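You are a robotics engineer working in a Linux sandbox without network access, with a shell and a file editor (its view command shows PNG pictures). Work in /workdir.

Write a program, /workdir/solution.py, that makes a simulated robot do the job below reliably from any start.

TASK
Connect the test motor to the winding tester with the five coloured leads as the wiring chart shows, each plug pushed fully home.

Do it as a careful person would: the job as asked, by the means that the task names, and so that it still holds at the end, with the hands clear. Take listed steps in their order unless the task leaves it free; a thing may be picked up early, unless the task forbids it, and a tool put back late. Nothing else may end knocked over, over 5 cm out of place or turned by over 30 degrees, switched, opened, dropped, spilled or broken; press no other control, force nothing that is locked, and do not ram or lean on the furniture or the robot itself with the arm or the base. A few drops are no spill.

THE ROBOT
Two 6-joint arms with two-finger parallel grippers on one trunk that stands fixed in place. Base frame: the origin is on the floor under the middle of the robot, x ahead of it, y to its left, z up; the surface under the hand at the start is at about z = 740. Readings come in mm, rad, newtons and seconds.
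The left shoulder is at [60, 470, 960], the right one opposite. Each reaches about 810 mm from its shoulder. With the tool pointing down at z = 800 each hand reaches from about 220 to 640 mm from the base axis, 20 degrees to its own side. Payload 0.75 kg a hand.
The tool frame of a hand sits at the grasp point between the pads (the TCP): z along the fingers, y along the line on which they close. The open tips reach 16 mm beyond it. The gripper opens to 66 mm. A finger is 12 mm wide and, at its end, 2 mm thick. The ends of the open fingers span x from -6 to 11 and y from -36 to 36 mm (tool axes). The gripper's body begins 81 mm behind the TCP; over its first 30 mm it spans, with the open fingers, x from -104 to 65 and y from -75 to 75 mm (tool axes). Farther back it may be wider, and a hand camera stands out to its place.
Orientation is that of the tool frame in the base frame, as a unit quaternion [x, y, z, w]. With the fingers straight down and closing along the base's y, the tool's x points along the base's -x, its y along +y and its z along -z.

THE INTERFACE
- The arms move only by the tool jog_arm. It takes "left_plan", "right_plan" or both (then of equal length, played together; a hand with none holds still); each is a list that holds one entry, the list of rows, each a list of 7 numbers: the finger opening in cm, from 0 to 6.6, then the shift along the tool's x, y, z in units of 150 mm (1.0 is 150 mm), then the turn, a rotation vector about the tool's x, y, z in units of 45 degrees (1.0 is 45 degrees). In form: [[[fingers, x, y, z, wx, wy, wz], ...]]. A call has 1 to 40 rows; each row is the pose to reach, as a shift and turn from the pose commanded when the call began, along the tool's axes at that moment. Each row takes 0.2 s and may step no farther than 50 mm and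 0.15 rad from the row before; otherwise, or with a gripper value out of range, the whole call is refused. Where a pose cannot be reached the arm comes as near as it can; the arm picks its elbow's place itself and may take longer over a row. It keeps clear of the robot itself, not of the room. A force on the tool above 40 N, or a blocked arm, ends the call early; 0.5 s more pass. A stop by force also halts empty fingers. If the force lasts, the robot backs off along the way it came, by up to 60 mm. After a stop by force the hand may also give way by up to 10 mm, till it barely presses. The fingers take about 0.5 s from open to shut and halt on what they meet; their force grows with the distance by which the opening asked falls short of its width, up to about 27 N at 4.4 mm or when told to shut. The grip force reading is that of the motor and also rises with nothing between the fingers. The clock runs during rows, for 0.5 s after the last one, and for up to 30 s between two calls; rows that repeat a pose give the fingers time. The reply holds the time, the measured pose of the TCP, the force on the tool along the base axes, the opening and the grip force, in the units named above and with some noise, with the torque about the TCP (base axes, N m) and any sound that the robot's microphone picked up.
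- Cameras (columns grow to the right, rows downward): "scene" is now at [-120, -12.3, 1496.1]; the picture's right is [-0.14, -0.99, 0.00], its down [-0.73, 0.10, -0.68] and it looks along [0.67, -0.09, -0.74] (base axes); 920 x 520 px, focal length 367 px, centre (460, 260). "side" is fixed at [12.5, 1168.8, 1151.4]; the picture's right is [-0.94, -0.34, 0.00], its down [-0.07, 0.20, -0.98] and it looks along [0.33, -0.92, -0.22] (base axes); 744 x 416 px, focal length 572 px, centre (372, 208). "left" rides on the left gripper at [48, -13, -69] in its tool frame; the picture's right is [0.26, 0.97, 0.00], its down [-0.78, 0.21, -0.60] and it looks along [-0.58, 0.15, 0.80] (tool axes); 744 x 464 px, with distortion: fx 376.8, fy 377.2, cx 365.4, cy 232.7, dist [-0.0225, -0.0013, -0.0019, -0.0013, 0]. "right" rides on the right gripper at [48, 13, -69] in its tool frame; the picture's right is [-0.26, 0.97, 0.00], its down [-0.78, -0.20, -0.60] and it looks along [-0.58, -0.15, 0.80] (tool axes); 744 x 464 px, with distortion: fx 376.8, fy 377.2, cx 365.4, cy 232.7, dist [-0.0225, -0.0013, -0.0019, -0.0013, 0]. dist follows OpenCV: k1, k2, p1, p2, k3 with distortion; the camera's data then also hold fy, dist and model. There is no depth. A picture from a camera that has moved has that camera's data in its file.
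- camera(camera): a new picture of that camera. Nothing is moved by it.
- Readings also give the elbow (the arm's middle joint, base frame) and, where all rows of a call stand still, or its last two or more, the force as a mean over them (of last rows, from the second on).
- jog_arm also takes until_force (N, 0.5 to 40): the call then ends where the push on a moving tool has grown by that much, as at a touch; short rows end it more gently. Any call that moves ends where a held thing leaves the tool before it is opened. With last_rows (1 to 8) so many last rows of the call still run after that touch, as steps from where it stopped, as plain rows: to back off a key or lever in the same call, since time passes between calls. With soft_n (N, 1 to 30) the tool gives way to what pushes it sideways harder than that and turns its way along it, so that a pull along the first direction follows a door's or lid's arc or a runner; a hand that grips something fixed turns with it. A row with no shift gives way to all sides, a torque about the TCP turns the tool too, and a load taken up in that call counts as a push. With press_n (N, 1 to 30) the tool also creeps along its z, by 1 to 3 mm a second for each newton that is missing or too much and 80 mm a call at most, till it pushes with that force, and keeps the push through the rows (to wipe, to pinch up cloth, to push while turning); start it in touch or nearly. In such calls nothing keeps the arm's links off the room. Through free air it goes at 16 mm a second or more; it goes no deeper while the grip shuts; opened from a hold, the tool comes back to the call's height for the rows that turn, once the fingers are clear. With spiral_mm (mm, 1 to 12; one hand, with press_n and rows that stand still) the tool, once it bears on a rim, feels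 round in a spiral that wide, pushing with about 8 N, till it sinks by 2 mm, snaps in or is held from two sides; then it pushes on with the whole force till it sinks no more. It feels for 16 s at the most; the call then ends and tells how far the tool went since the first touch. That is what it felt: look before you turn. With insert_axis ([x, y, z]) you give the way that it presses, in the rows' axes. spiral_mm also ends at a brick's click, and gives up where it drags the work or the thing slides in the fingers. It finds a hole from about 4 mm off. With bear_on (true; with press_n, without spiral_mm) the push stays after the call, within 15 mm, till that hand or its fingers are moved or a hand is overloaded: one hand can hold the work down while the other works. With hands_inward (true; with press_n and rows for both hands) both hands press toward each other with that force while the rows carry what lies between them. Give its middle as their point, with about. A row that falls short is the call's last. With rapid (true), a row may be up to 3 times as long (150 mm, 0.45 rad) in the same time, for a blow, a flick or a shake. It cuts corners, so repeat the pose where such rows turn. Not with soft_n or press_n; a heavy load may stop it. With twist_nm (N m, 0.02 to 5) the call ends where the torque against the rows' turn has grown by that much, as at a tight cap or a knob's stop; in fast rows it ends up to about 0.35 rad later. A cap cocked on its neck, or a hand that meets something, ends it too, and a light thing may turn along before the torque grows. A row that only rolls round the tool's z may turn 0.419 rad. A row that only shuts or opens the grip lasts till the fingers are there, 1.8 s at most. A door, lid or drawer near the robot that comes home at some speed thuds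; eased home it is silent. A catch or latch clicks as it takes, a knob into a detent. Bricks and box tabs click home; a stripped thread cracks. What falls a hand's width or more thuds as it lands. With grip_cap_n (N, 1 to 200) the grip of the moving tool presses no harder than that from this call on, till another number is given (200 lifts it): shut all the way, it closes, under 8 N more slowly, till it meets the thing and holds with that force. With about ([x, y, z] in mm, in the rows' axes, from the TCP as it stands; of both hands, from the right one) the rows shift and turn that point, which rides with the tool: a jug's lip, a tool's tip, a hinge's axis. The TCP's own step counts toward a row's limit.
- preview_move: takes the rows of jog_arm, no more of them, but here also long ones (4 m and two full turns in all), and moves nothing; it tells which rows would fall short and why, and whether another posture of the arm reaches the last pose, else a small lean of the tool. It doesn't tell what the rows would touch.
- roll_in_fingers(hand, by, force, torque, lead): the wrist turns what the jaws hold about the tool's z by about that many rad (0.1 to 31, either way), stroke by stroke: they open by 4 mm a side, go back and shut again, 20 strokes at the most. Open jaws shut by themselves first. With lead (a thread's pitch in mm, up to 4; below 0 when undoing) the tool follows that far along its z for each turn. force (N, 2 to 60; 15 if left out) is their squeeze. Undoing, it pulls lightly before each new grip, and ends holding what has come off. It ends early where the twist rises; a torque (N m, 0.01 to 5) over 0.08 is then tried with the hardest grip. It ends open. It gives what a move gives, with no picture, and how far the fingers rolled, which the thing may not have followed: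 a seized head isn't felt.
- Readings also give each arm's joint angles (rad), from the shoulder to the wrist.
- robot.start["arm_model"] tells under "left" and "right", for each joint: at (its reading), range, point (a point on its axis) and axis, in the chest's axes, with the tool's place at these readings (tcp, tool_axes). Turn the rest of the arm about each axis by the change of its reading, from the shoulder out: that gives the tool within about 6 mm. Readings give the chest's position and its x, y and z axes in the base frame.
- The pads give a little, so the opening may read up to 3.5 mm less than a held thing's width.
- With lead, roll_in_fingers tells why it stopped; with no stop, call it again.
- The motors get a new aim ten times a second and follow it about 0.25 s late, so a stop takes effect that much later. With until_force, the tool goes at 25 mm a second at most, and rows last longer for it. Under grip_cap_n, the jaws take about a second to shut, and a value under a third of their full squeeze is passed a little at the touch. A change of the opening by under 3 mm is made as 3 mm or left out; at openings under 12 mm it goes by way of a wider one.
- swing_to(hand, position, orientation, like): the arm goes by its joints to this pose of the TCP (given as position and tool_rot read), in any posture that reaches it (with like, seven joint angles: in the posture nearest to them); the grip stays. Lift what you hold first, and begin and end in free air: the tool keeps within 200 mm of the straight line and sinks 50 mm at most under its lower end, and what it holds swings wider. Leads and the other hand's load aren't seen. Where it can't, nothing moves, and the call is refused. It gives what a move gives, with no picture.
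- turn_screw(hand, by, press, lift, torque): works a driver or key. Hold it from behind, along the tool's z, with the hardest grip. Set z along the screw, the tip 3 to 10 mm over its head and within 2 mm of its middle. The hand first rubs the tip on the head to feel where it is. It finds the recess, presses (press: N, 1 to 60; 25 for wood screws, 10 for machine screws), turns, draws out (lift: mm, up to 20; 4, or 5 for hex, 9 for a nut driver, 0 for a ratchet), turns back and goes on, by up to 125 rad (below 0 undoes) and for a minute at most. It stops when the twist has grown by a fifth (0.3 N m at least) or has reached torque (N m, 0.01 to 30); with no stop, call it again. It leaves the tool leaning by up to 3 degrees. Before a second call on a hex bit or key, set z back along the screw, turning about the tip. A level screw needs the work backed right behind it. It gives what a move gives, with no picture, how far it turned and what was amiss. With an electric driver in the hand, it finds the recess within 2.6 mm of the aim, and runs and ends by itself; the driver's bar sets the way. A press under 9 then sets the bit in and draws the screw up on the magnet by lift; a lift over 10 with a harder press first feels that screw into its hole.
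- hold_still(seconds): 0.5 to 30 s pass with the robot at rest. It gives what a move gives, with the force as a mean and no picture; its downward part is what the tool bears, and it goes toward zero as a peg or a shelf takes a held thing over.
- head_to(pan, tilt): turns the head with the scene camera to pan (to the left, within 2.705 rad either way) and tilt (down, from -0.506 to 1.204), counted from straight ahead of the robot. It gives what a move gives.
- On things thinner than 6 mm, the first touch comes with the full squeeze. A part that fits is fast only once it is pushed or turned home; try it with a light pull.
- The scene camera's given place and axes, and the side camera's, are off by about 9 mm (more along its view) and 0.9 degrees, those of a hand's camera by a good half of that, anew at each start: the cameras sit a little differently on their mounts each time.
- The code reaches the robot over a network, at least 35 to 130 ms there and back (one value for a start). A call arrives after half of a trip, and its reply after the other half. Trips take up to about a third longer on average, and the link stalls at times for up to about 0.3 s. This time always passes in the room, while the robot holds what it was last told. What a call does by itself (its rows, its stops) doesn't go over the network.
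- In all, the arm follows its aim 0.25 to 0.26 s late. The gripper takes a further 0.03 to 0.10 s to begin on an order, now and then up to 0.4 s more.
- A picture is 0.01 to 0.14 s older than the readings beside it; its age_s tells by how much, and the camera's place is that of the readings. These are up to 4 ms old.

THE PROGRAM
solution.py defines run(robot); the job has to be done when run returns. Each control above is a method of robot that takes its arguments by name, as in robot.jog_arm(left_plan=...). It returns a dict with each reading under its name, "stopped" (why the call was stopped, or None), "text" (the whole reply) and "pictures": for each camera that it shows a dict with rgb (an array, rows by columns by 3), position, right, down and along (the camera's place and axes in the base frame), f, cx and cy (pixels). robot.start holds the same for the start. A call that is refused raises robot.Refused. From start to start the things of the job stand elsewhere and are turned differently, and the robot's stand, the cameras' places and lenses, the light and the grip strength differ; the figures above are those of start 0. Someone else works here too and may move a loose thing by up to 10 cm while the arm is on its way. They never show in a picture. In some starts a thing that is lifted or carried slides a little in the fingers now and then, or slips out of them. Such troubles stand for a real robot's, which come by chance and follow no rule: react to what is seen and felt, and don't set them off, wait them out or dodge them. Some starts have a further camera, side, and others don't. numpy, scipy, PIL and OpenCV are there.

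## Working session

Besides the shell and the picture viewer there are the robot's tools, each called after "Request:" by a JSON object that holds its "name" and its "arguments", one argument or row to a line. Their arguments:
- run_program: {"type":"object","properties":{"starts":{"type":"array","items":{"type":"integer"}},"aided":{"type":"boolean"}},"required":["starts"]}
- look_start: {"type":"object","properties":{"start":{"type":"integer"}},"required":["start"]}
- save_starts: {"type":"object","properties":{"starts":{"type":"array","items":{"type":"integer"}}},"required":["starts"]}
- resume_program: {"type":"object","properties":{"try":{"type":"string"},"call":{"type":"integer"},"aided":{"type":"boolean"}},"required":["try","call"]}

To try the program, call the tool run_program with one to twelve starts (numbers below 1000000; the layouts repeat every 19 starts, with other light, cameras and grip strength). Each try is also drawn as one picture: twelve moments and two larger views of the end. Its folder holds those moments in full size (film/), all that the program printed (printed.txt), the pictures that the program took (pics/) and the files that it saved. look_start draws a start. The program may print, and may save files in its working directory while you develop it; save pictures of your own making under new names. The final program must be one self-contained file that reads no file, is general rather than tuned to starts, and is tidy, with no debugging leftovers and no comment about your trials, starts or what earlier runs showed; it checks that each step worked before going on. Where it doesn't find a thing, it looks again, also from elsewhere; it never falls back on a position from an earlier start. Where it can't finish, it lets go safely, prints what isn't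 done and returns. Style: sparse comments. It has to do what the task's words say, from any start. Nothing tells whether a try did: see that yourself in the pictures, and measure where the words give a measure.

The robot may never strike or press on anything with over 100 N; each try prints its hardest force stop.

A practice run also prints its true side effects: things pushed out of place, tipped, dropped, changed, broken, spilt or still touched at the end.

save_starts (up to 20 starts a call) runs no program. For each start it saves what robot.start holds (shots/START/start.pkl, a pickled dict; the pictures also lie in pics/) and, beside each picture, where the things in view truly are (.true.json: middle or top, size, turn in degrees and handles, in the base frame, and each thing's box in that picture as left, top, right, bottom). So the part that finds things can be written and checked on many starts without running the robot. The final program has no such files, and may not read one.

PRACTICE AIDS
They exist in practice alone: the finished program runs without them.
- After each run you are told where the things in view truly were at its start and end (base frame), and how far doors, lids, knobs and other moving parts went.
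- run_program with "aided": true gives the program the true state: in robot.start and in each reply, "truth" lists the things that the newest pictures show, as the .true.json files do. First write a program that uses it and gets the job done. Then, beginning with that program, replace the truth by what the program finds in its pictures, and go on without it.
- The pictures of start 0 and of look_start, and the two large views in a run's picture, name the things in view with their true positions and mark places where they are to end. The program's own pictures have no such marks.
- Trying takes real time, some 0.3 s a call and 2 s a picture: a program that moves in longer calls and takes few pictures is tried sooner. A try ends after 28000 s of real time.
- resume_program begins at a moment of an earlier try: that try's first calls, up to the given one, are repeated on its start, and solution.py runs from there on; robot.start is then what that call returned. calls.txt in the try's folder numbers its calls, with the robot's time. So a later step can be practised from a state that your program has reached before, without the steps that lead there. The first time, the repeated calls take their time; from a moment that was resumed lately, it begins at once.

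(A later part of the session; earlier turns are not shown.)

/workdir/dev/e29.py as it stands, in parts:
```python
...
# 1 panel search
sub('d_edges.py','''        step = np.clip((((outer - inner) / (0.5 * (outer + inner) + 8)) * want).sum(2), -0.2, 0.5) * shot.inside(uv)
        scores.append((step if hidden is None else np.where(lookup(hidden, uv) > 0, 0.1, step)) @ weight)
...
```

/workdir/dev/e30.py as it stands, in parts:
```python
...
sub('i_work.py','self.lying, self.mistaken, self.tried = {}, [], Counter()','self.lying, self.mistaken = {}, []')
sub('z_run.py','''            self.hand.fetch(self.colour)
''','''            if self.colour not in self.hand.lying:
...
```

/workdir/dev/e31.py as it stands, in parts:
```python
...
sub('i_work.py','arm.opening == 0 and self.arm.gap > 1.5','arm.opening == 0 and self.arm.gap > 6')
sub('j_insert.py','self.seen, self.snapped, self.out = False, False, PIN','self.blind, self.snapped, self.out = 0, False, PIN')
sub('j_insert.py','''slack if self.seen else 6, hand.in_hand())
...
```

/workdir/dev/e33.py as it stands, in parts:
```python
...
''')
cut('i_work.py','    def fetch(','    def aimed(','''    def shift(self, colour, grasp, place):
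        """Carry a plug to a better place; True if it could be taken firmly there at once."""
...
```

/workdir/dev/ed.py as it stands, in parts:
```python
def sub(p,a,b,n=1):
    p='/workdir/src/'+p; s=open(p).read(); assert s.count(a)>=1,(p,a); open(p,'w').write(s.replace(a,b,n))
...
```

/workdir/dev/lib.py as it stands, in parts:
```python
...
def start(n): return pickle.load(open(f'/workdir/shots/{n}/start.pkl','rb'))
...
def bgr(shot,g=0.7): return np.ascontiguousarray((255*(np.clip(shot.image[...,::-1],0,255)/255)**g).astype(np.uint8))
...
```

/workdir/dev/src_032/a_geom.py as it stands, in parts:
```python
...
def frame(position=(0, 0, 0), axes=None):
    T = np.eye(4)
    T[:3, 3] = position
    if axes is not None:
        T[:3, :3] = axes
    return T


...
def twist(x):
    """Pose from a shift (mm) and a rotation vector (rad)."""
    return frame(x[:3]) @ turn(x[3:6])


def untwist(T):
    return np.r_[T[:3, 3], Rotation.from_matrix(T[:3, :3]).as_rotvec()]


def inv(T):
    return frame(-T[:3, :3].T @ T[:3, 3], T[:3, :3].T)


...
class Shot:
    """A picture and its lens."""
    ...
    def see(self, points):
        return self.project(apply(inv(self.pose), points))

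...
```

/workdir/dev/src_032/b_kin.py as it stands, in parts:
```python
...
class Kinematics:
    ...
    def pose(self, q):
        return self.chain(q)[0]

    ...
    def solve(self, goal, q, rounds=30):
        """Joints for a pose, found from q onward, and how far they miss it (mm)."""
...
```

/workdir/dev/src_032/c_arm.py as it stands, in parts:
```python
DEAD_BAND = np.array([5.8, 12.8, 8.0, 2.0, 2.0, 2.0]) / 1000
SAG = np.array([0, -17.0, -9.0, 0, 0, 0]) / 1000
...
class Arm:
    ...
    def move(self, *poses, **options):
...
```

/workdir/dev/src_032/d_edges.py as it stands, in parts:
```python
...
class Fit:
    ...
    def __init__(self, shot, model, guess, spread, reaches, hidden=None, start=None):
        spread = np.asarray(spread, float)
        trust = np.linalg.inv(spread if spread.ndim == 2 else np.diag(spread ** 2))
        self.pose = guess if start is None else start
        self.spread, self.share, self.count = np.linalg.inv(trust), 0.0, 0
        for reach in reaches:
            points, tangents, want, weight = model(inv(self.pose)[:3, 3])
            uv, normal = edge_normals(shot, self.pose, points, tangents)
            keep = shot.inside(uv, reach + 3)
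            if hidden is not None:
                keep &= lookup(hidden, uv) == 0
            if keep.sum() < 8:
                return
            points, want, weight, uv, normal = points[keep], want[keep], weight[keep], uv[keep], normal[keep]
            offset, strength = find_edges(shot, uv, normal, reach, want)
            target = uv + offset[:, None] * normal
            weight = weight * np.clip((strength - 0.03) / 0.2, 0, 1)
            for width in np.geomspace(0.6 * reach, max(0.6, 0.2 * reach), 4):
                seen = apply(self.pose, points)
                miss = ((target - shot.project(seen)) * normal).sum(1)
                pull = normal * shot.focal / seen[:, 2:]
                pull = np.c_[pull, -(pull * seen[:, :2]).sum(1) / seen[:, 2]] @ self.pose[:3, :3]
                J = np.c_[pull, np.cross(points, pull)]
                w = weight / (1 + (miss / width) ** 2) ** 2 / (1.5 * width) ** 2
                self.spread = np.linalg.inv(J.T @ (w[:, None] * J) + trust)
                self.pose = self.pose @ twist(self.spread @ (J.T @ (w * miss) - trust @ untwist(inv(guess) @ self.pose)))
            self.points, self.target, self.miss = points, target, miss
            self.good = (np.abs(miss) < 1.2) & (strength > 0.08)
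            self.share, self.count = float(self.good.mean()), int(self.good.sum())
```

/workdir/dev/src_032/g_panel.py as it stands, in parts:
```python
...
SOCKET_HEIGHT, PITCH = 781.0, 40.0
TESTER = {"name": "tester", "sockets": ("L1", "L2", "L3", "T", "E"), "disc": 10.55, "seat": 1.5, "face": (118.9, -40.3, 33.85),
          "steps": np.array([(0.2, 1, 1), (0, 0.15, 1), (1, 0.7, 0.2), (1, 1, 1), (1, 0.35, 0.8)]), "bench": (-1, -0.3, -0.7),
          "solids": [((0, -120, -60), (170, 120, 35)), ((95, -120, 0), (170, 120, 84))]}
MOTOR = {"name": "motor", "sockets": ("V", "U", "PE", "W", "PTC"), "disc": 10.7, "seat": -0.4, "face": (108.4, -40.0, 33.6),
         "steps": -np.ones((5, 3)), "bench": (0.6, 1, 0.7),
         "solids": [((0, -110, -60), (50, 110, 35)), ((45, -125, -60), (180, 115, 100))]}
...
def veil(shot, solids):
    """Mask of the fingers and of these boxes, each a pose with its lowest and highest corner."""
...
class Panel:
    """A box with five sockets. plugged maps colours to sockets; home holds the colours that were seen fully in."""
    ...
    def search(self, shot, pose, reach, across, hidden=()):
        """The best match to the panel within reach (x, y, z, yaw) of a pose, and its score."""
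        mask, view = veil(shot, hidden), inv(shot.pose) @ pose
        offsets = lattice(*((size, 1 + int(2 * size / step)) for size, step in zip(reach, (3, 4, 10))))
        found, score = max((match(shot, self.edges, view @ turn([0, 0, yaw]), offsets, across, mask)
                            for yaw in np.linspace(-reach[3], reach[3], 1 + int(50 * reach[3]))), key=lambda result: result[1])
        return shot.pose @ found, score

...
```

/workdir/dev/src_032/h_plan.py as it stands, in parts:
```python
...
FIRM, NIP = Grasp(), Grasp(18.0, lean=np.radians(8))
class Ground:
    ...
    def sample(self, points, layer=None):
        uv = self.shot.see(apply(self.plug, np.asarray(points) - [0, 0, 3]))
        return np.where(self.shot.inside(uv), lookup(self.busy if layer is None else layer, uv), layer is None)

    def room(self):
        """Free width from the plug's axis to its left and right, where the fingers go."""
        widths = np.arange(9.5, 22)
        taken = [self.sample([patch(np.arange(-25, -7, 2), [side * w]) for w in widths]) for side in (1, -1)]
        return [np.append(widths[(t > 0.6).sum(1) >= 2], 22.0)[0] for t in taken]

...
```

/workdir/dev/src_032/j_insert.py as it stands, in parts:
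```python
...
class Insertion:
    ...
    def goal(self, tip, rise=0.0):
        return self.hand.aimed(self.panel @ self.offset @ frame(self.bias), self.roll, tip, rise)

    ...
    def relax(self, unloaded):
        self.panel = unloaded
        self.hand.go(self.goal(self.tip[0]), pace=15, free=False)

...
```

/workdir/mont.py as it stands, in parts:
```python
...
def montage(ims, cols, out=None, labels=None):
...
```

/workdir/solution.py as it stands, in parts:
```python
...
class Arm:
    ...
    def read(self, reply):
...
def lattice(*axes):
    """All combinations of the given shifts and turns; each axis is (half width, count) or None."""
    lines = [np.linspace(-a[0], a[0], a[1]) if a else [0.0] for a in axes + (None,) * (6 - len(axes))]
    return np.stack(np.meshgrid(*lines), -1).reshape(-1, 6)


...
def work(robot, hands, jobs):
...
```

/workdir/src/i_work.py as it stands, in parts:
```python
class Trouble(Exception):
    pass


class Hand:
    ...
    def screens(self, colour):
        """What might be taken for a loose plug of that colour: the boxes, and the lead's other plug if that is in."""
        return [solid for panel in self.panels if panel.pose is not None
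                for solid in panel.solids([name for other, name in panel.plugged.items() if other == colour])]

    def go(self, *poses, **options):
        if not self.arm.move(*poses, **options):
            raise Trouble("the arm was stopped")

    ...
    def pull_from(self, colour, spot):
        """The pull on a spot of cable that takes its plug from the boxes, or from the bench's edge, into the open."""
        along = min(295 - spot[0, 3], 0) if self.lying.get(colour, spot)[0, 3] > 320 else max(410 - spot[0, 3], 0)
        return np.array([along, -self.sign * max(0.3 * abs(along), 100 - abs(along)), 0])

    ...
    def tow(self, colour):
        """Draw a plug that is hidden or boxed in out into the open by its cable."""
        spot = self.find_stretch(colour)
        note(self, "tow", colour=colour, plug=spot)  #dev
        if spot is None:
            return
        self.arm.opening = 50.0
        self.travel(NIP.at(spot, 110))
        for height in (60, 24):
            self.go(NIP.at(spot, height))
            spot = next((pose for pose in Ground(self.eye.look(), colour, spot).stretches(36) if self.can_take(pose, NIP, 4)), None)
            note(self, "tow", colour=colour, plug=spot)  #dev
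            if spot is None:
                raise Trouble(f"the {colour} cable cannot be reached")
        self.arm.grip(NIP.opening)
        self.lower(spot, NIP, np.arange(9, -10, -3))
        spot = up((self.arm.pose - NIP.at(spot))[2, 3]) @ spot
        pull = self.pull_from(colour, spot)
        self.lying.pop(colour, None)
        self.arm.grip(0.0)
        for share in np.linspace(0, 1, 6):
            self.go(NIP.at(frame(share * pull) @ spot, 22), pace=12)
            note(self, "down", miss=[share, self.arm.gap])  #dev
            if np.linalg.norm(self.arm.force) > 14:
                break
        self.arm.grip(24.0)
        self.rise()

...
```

View /workdir/runs/033_start13/film.png

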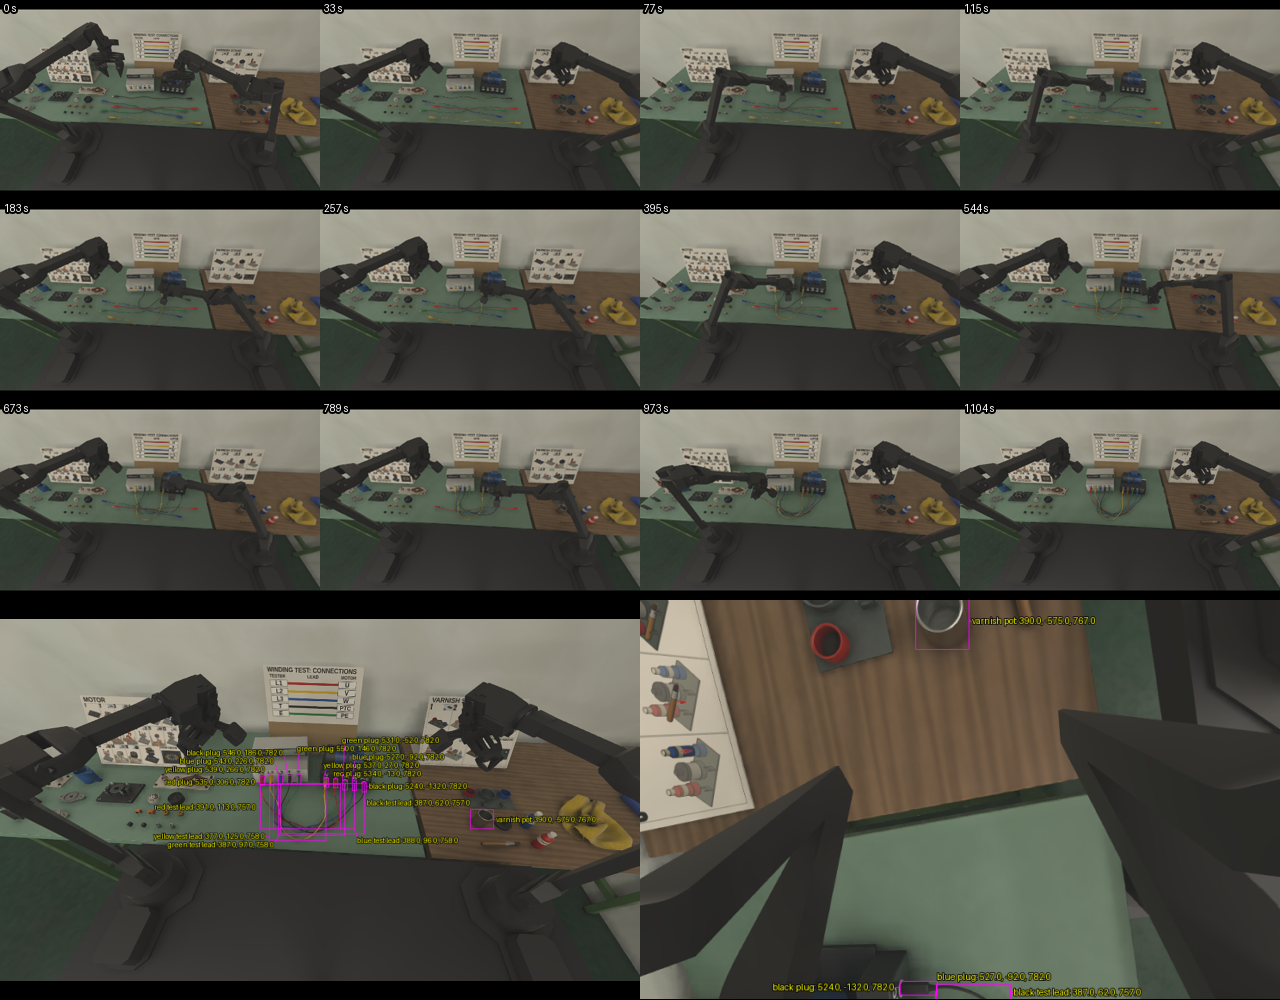

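```bash
cd /workdir && python build.py && wc solution.py && cat src/a_geom.py src/b_kin.py && python - <<'E'
import ast,collections,re
src=open('/workdir/solution.py').read(); t=ast.parse(src)
loads=collections.Counter(); attrs=collections.Counter(); astore=collections.Counter()
for n in ast.walk(t):
    if isinstance(n,ast.Name) and isinstance(n.ctx,ast.Load): loads[n.id]+=1
    if isinstance(n,ast.Attribute): (attrs if isinstance(n.ctx,ast.Load) else astore)[n.attr]+=1
for n in t.body:
    names=[]
    if isinstance(n,(ast.FunctionDef,ast.ClassDef)): names=[n.name]
    elif isinstance(n,ast.Assign): names=[m.id for x in n.targets for m in ast.walk(x) if isinstance(m,ast.Name)]
    elif isinstance(n,(ast.Import,ast.ImportFrom)): names=[(a.asname or a.name) for a in n.names]
    for a in names:
        if not loads[a]: print('unused top',a)
    if isinstance(n,ast.ClassDef):
        for m in n.body:
            if isinstance(m,ast.FunctionDef) and not attrs[m.name] and not m.name.startswith('__'): print('unused method',n.name,m.name)
print('attrs never read',[a for a in astore if not attrs[a]])
for f in ast.walk(t):
    if isinstance(f,ast.FunctionDef):
        st={m.id for m in ast.walk(f) if isinstance(m,ast.Name) and isinstance(m.ctx,ast.Store)}|{a.arg for a in f.args.args}
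        ld={m.id for m in ast.walk(f) if isinstance(m,ast.Name) and isinstance(m.ctx,ast.Load)}
        u=st-ld-{'_','self'}
        if u: print('unused local',f.name,u)
print([l for l in src.splitlines() if '#' in l]); print(max(map(len,src.splitlines())), sum(len(l)>140 for l in src.splitlines()))
print(re.findall(r'.*(?:note\(|Tap|truth|open\(|pickle).*',src))
E
```

```text
 1531  9253 74813 solution.py
from collections import Counter
from itertools import combinations, permutations

import numpy as np
import cv2
from scipy.optimize import least_squares
from scipy.spatial.transform import Rotation


def unit(v):
    v = np.asarray(v, float)
    return v / np.maximum(np.linalg.norm(v, axis=-1, keepdims=True), 1e-9)


def frame(position=(0, 0, 0), axes=None):
    T = np.eye(4)
    T[:3, 3] = position
    if axes is not None:
        T[:3, :3] = axes
    return T


def turn(vector):
    return frame(axes=Rotation.from_rotvec(vector).as_matrix())


def yawed(position, yaw):
    return frame(position) @ turn([0, 0, yaw])


def twist(x):
    """Pose from a shift (mm) and a rotation vector (rad)."""
    return frame(x[:3]) @ turn(x[3:6])


def untwist(T):
    return np.r_[T[:3, 3], Rotation.from_matrix(T[:3, :3]).as_rotvec()]


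def inv(T):
    return frame(-T[:3, :3].T @ T[:3, 3], T[:3, :3].T)


def apply(T, points):
    return np.asarray(points, float) @ T[:3, :3].T + T[:3, 3]


def heading(T):
    return float(np.arctan2(T[1, 0], T[0, 0]))


def level(pose):
    return yawed(pose[:3, 3], heading(pose))


def wrap(angle):
    return (angle + np.pi) % (2 * np.pi) - np.pi


def lookup(image, uv):
    """Bilinear samples of an image at an array of pixel positions."""
    flat = np.asarray(uv, np.float32).reshape(-1, 2)
    count = len(flat)
    flat = np.concatenate([flat, np.zeros((-count % 1024, 2), np.float32)]).reshape(-1, 1024, 2)
    out = cv2.remap(image, flat, None, cv2.INTER_LINEAR, borderMode=cv2.BORDER_REPLICATE)
    return out.reshape(-1, *image.shape[2:])[:count].reshape(*np.shape(uv)[:-1], *image.shape[2:])


class Shot:
    """A picture and its lens."""

    def __init__(self, data):
        self.image = cv2.GaussianBlur(np.asarray(data["rgb"], np.float32), (0, 0), 0.6)
        self.height, self.width = self.image.shape[:2]
        self.fingers = np.zeros((self.height, self.width), np.uint8)
        self.focal = np.array([data["f"], data.get("fy", data["f"])], float)
        self.centre = np.array([data["cx"], data["cy"]], float)
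        self.dist = np.asarray(data.get("dist", np.zeros(5)), float)
        axes = np.array([data["right"], data["down"], data["along"]], float).T
        self.pose = frame(data["position"], Rotation.from_matrix(axes).as_matrix())

    def project(self, points):
        depth = np.maximum(points[..., 2], 5.0)
        x, y = np.clip(points[..., 0] / depth, -2, 2), np.clip(points[..., 1] / depth, -2, 2)
        k1, k2, p1, p2, k3 = self.dist
        r2 = x * x + y * y
        gain = 1 + r2 * (k1 + r2 * (k2 + r2 * k3))
        u = x * gain + 2 * p1 * x * y + p2 * (r2 + 2 * x * x)
        v = y * gain + 2 * p2 * x * y + p1 * (r2 + 2 * y * y)
        return np.stack([u, v], -1) * self.focal + self.centre

    def see(self, points):
        return self.project(apply(inv(self.pose), points))

    def inside(self, uv, margin=3):
        return ((uv >= margin) & (uv <= np.array([self.width, self.height]) - 1 - margin)).all(-1)
JOINTS = [0, 1, 3, 4, 5, 6]


class Kinematics:
    """The six moving joints of one arm."""

    def __init__(self, model, chest):
        self.zero = np.array(model["at"], float)[JOINTS]
        self.limits = np.array(model["range"], float)[JOINTS]
        self.points = apply(chest, np.array(model["point"], float)[JOINTS])
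        self.axes = unit(np.array(model["axis"], float)[JOINTS] @ chest[:3, :3].T)
        tool = Rotation.from_matrix(np.array(model["tool_axes"], float).T).as_matrix()
        self.home = chest @ frame(model["tcp"], tool)

    def chain(self, q):
        """Tool pose, and a point and the axis of each joint."""
        turns = Rotation.from_rotvec(self.axes * (q - self.zero)[:, None]).as_matrix()
        R, p = np.eye(3), np.zeros(3)
        points, axes = np.zeros((6, 3)), np.zeros((6, 3))
        for j in range(6):
            points[j], axes[j] = R @ self.points[j] + p, R @ self.axes[j]
            R = R @ turns[j]
            p = points[j] - R @ self.points[j]
        return frame(p, R) @ self.home, points, axes

    def pose(self, q):
        return self.chain(q)[0]

    def jacobian(self, q):
        T, points, axes = self.chain(q)
        return T, np.vstack([np.cross(axes, T[:3, 3] - points).T, axes.T])

    def solve(self, goal, q, rounds=30):
        """Joints for a pose, found from q onward, and how far they miss it (mm)."""
        q = np.array(q, float)
        weight = np.array([1, 1, 1, 200, 200, 200.0])
        for _ in range(rounds):
            T, J = self.jacobian(q)
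            spin = Rotation.from_matrix(goal[:3, :3] @ T[:3, :3].T).as_rotvec()
            miss = np.r_[goal[:3, 3] - T[:3, 3], spin] * weight
            if np.linalg.norm(miss) < 0.01:
                break
            J = J * weight[:, None]
            step = np.linalg.solve(J.T @ J + 4 * np.eye(6), J.T @ miss)
            q = np.clip(q + step / max(1, np.abs(step).max() / 0.4), *self.limits.T)
        return q, float(np.linalg.norm(miss))
unused top least_squares
unused top run
attrs never read ['target', 'miss']
unused local model {'eye'}
['# One finger in tool axes, y counted from half the opening: the edges of its end, and hulls of its blade and shoulder.', "# A plug's frame lies in the front face of its six-sided body, x along the pin.", "# Each colour against the bench's green: log red/green and log blue/green.", '    nearest = 258 if colour == "black" else 195  # the gap in front of the bench looks black, too', "# A panel's frame lies in its middle socket, x into the box and z up. Sockets are named from left to right."]
144 4
[]
```

```bash
cd /workdir/dev && grep -n "\.spread\|\.good\|\.points\b" ../src/*.py | cut -c1-150; python - <<'E'
from ed import *
sub('a_geom.py','''from collections import Counter
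from itertools import combinations, permutations

import numpy as np
import cv2
from scipy.optimize import least_squares
''','''"""Wires the test motor to the winding tester: the left hand serves the tester, the right hand the motor."""
from collections import Counter
from itertools import combinations, permutations

import cv2
import numpy as np
''')
f='d_edges.py'
sub(f,'''        spread = np.asarray(spread, float)
        trust = np.linalg.inv(spread if spread.ndim == 2 else np.diag(spread ** 2))
''','''        trust = np.diag(np.asarray(spread, float) ** -2)
''')
sub(f,'''        self.spread, self.share, self.count = np.linalg.inv(trust), 0.0, 0''','''        self.share, self.count = 0.0, 0''')
sub(f,'''                self.spread = np.linalg.inv(J.T @ (w[:, None] * J) + trust)
                self.pose = self.pose @ twist(self.spread @ (J.T @ (w * miss) - trust @ untwist(inv(guess) @ self.pose)))
            self.points, self.target, self.miss = points, target, miss
            self.good = (np.abs(miss) < 1.2) & (strength > 0.08)
            self.share, self.count = float(self.good.mean()), int(self.good.sum())''','''                step = np.linalg.solve(J.T @ (w[:, None] * J) + trust, J.T @ (w * miss) - trust @ untwist(inv(guess) @ self.pose))
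                self.pose = self.pose @ twist(step)
            good = (np.abs(miss) < 1.2) & (strength > 0.08)
            self.points, self.good = points, good  #dev
            self.share, self.count = float(good.mean()), int(good.sum())''')
sub('c_arm.py','DEAD_BAND = ','# Per joint: lag from friction and from weight (rad), and stiffness (N mm/rad).\nDEAD_BAND = ')
sub('j_insert.py','self.hand.go(self.goal(self.tip[0]), pace=15, free=False)','self.arm.move(self.goal(self.tip[0]), pace=15, free=False)')
sub('i_work.py','''        pull = self.pull_from(colour, spot)
''','''        pull, self.taken_from = self.pull_from(colour, spot), (spot, NIP)
''')
sub('z_run.py','CHART = ','# The wiring chart: each lead\'s socket on the tester and on the motor.\nCHART = ')
E
grep -n "Fit(" ../src/*.py | cut -c1-190; awk 'length>140 {print FILENAME": "$0}' ../src/*.py
```

```text
../src/b_kin.py:10:        self.points = apply(chest, np.array(model["point"], float)[JOINTS])
../src/b_kin.py:21:            points[j], axes[j] = R @ self.points[j] + p, R @ self.axes[j]
../src/b_kin.py:23:            p = points[j] - R @ self.points[j]
../src/d_edges.py:73:        self.spread, self.share, self.count = np.linalg.inv(trust), 0.0, 0
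../src/d_edges.py:93:                self.spread = np.linalg.inv(J.T @ (w[:, None] * J) + trust)
../src/d_edges.py:94:                self.pose = self.pose @ twist(self.spread @ (J.T @ (w * miss) - trust @ untwist(inv(guess) @ self.pose)))
../src/d_edges.py:95:            self.points, self.target, self.miss = points, target, miss
../src/d_edges.py:96:            self.good = (np.abs(miss) < 1.2) & (strength > 0.08)
../src/d_edges.py:97:            self.share, self.count = float(self.good.mean()), int(self.good.sum())
../src/h_plan.py:49:        self.points = apply(self.pose, hull(opening))
../src/i_work.py:101:        points = apply(plug, grasp.points)
../src/i_work.py:156:            if clearance(apply(self.lying[colour], grasp.points), self.solids()) <= 0:
../src/e_hand.py:41:        fit = Fit(shot, model, given, [8, 8, 8, 0.008, 0.008, 0.008], (6, 4, 3), start=start)
../src/f_plug.py:111:    return Fit(shot, model, guess, [5, 5, 4, 0.08, 0.08, 0.1], (4, 3, 2.5), shot.fingers, start)
../src/f_plug.py:136:    fits = [Fit(shot, model, guess @ turn([roll, 0, 0]), spread, reaches, shot.fingers, start @ turn([roll, 0, 0]))
../src/g_panel.py:83:        return Fit(shot, self.edges, guess, np.repeat([slack, 0.006 * slack], 3), (4, 3, 3), mask, start)
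../src/i_work.py:390:        fit = Fit(shot, model, start, [2, 1, 0.7, 0.3, 0.02, 0.02], (3, 2.5), shot.fingers)
../src/g_panel.py:             offsets = lattice((size, 13), (size, 9), (size * (size > 4), 3), (min(0.008 * size, 0.04), 3), None, (min(0.008 * size, 0.04), 5))
../src/h_plan.py:         return min(self.room()) < 13 or any(all((self.sample(end, layer) > 0.6).sum() > 7 for end in ends) for layer in self.others.values())
../src/i_work.py:         for count, (x, y, yaw) in enumerate([(370, 400, 90), (370, 270, 90), (430, 330, 60), (330, 130, 60), (400, 40, 30), (300, 330, 110)]):
../src/i_work.py:                 mask = veil(shot, self.screens(colour) + [(pose, (-50, -12, -8), (5, 12, 8)) for name, pose in self.mistaken if name == colour])
```

```bash
cd /workdir/dev && cat > chartcheck.py <<'E'
from lib import *
ims=[];lab=[]
for n in range(19):
    st=start(n); sh=Shot(st['pictures']['scene'])
    r=Panel(MOTOR); pose,score=r.search(sh,frame([540,-140,SOCKET_HEIGHT]),(130,240,0,0.42),1.5)
    t=Panel(TESTER); p2,s2=t.search(sh,frame([540,140,SOCKET_HEIGHT]),(130,240,0,0.42),1.5)
    c=sh.see((pose[:3,3]+p2[:3,3])/2)
    x=int(np.clip(c[0]-110,0,700)); y=int(np.clip(c[1]-175,0,310))
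    ims.append(cv2.resize(bgr(sh,.6)[y:y+200,x:x+220],None,fx=1.4,fy=1.4,interpolation=cv2.INTER_CUBIC)); lab.append(str(n))
montage(ims,5,'/workdir/view/a.png',lab)
E
python chartcheck.py
```

```text
(no output)
```

View /workdir/view/a.png

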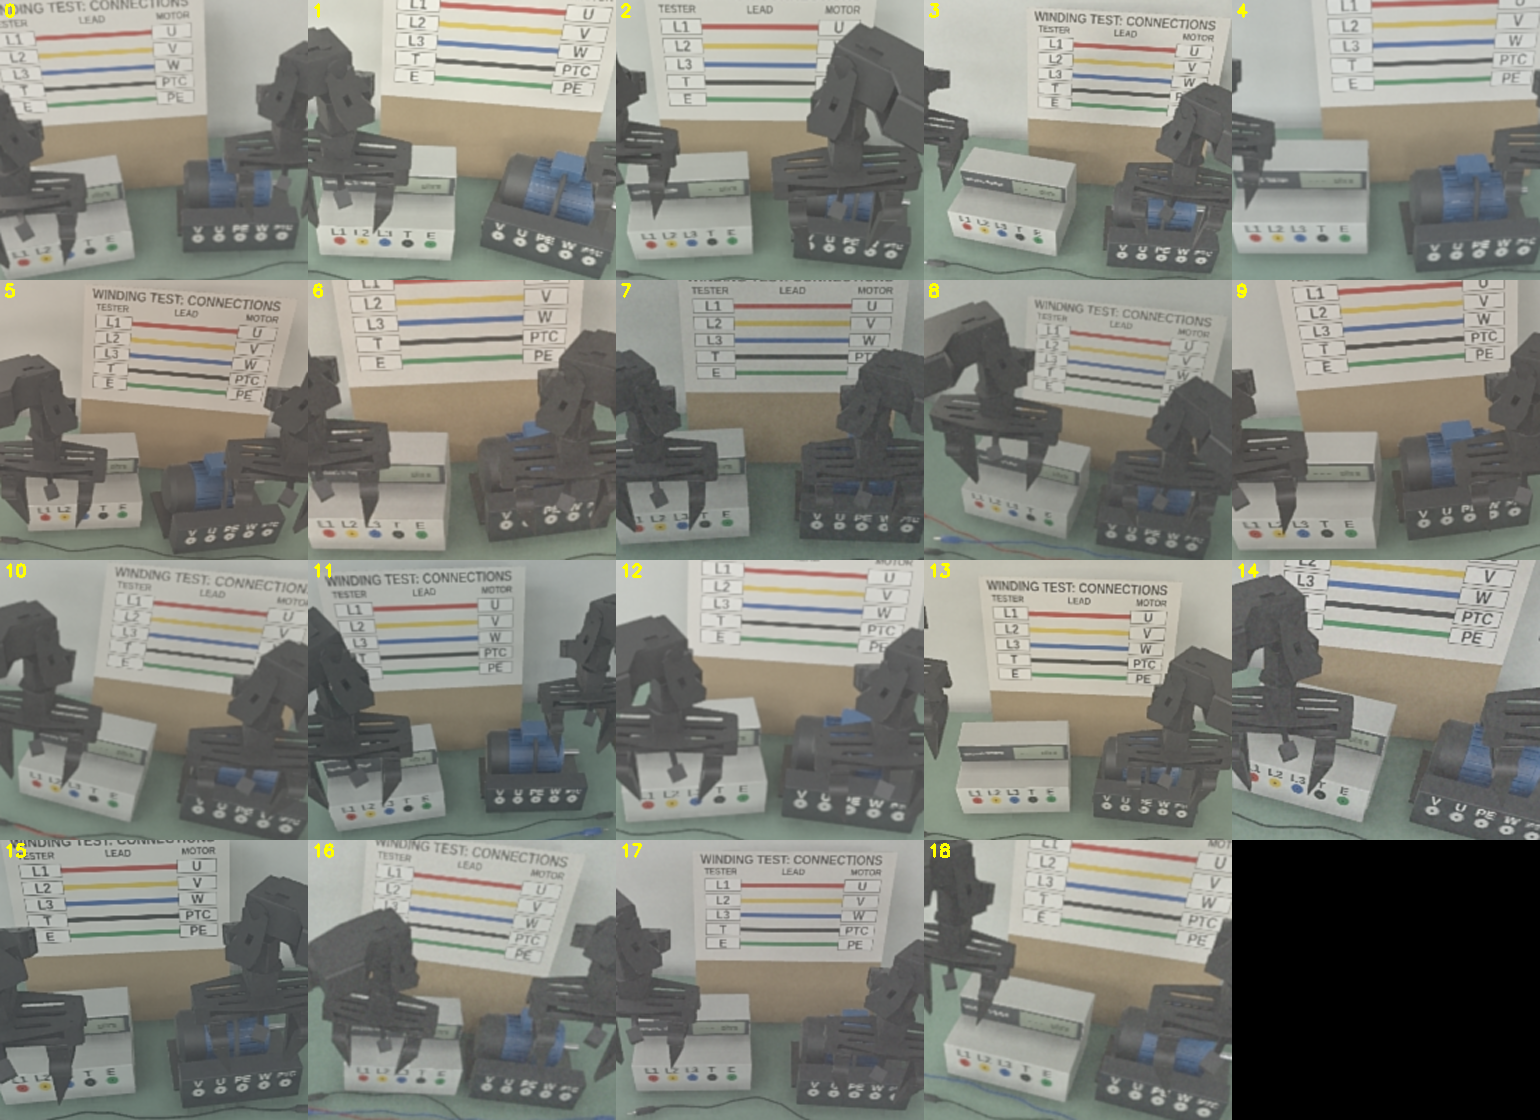

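```bash
cd /workdir/dev && python - <<'E'
from ed import *
sub('g_panel.py','''            offsets = lattice((size, 13), (size, 9), (size * (size > 4), 3), (min(0.008 * size, 0.04), 3), None, (min(0.008 * size, 0.04), 5))
''','''            angle = min(0.008 * size, 0.04)
            offsets = lattice((size, 13), (size, 9), (size * (size > 4), 3), (angle, 3), None, (angle, 5))
''')
sub('h_plan.py','''        return min(self.room()) < 13 or any(all((self.sample(end, layer) > 0.6).sum() > 7 for end in ends) for layer in self.others.values())
''','''        under = any(all((self.sample(end, layer) > 0.6).sum() > 7 for end in ends) for layer in self.others.values())
        return under or min(self.room()) < 13
''')
f='i_work.py'
sub(f,'enumerate([(370, 400, 90), (370, 270, 90), (430, 330, 60), (330, 130, 60), (400, 40, 30), (300, 330, 110)]):','enumerate(LOOKOUTS):')
sub(f,'class Trouble(Exception):\n    pass\n','''LOOKOUTS = [(370, 400, 90), (370, 270, 90), (430, 330, 60), (330, 130, 60), (400, 40, 30), (300, 330, 110)]


class Trouble(Exception):
    """A step did not work."""
''')
sub(f,'''                mask = veil(shot, self.screens(colour) + [(pose, (-50, -12, -8), (5, 12, 8)) for name, pose in self.mistaken if name == colour])
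''','''                ruled_out = [(pose, (-50, -12, -8), (5, 12, 8)) for name, pose in self.mistaken if name == colour]
                mask = veil(shot, self.screens(colour) + ruled_out)
''')
E
cd .. && python build.py dev && cp -r src dev/src_034 && grep -c "x_again\|faked" solution.py
```

```text
0
```

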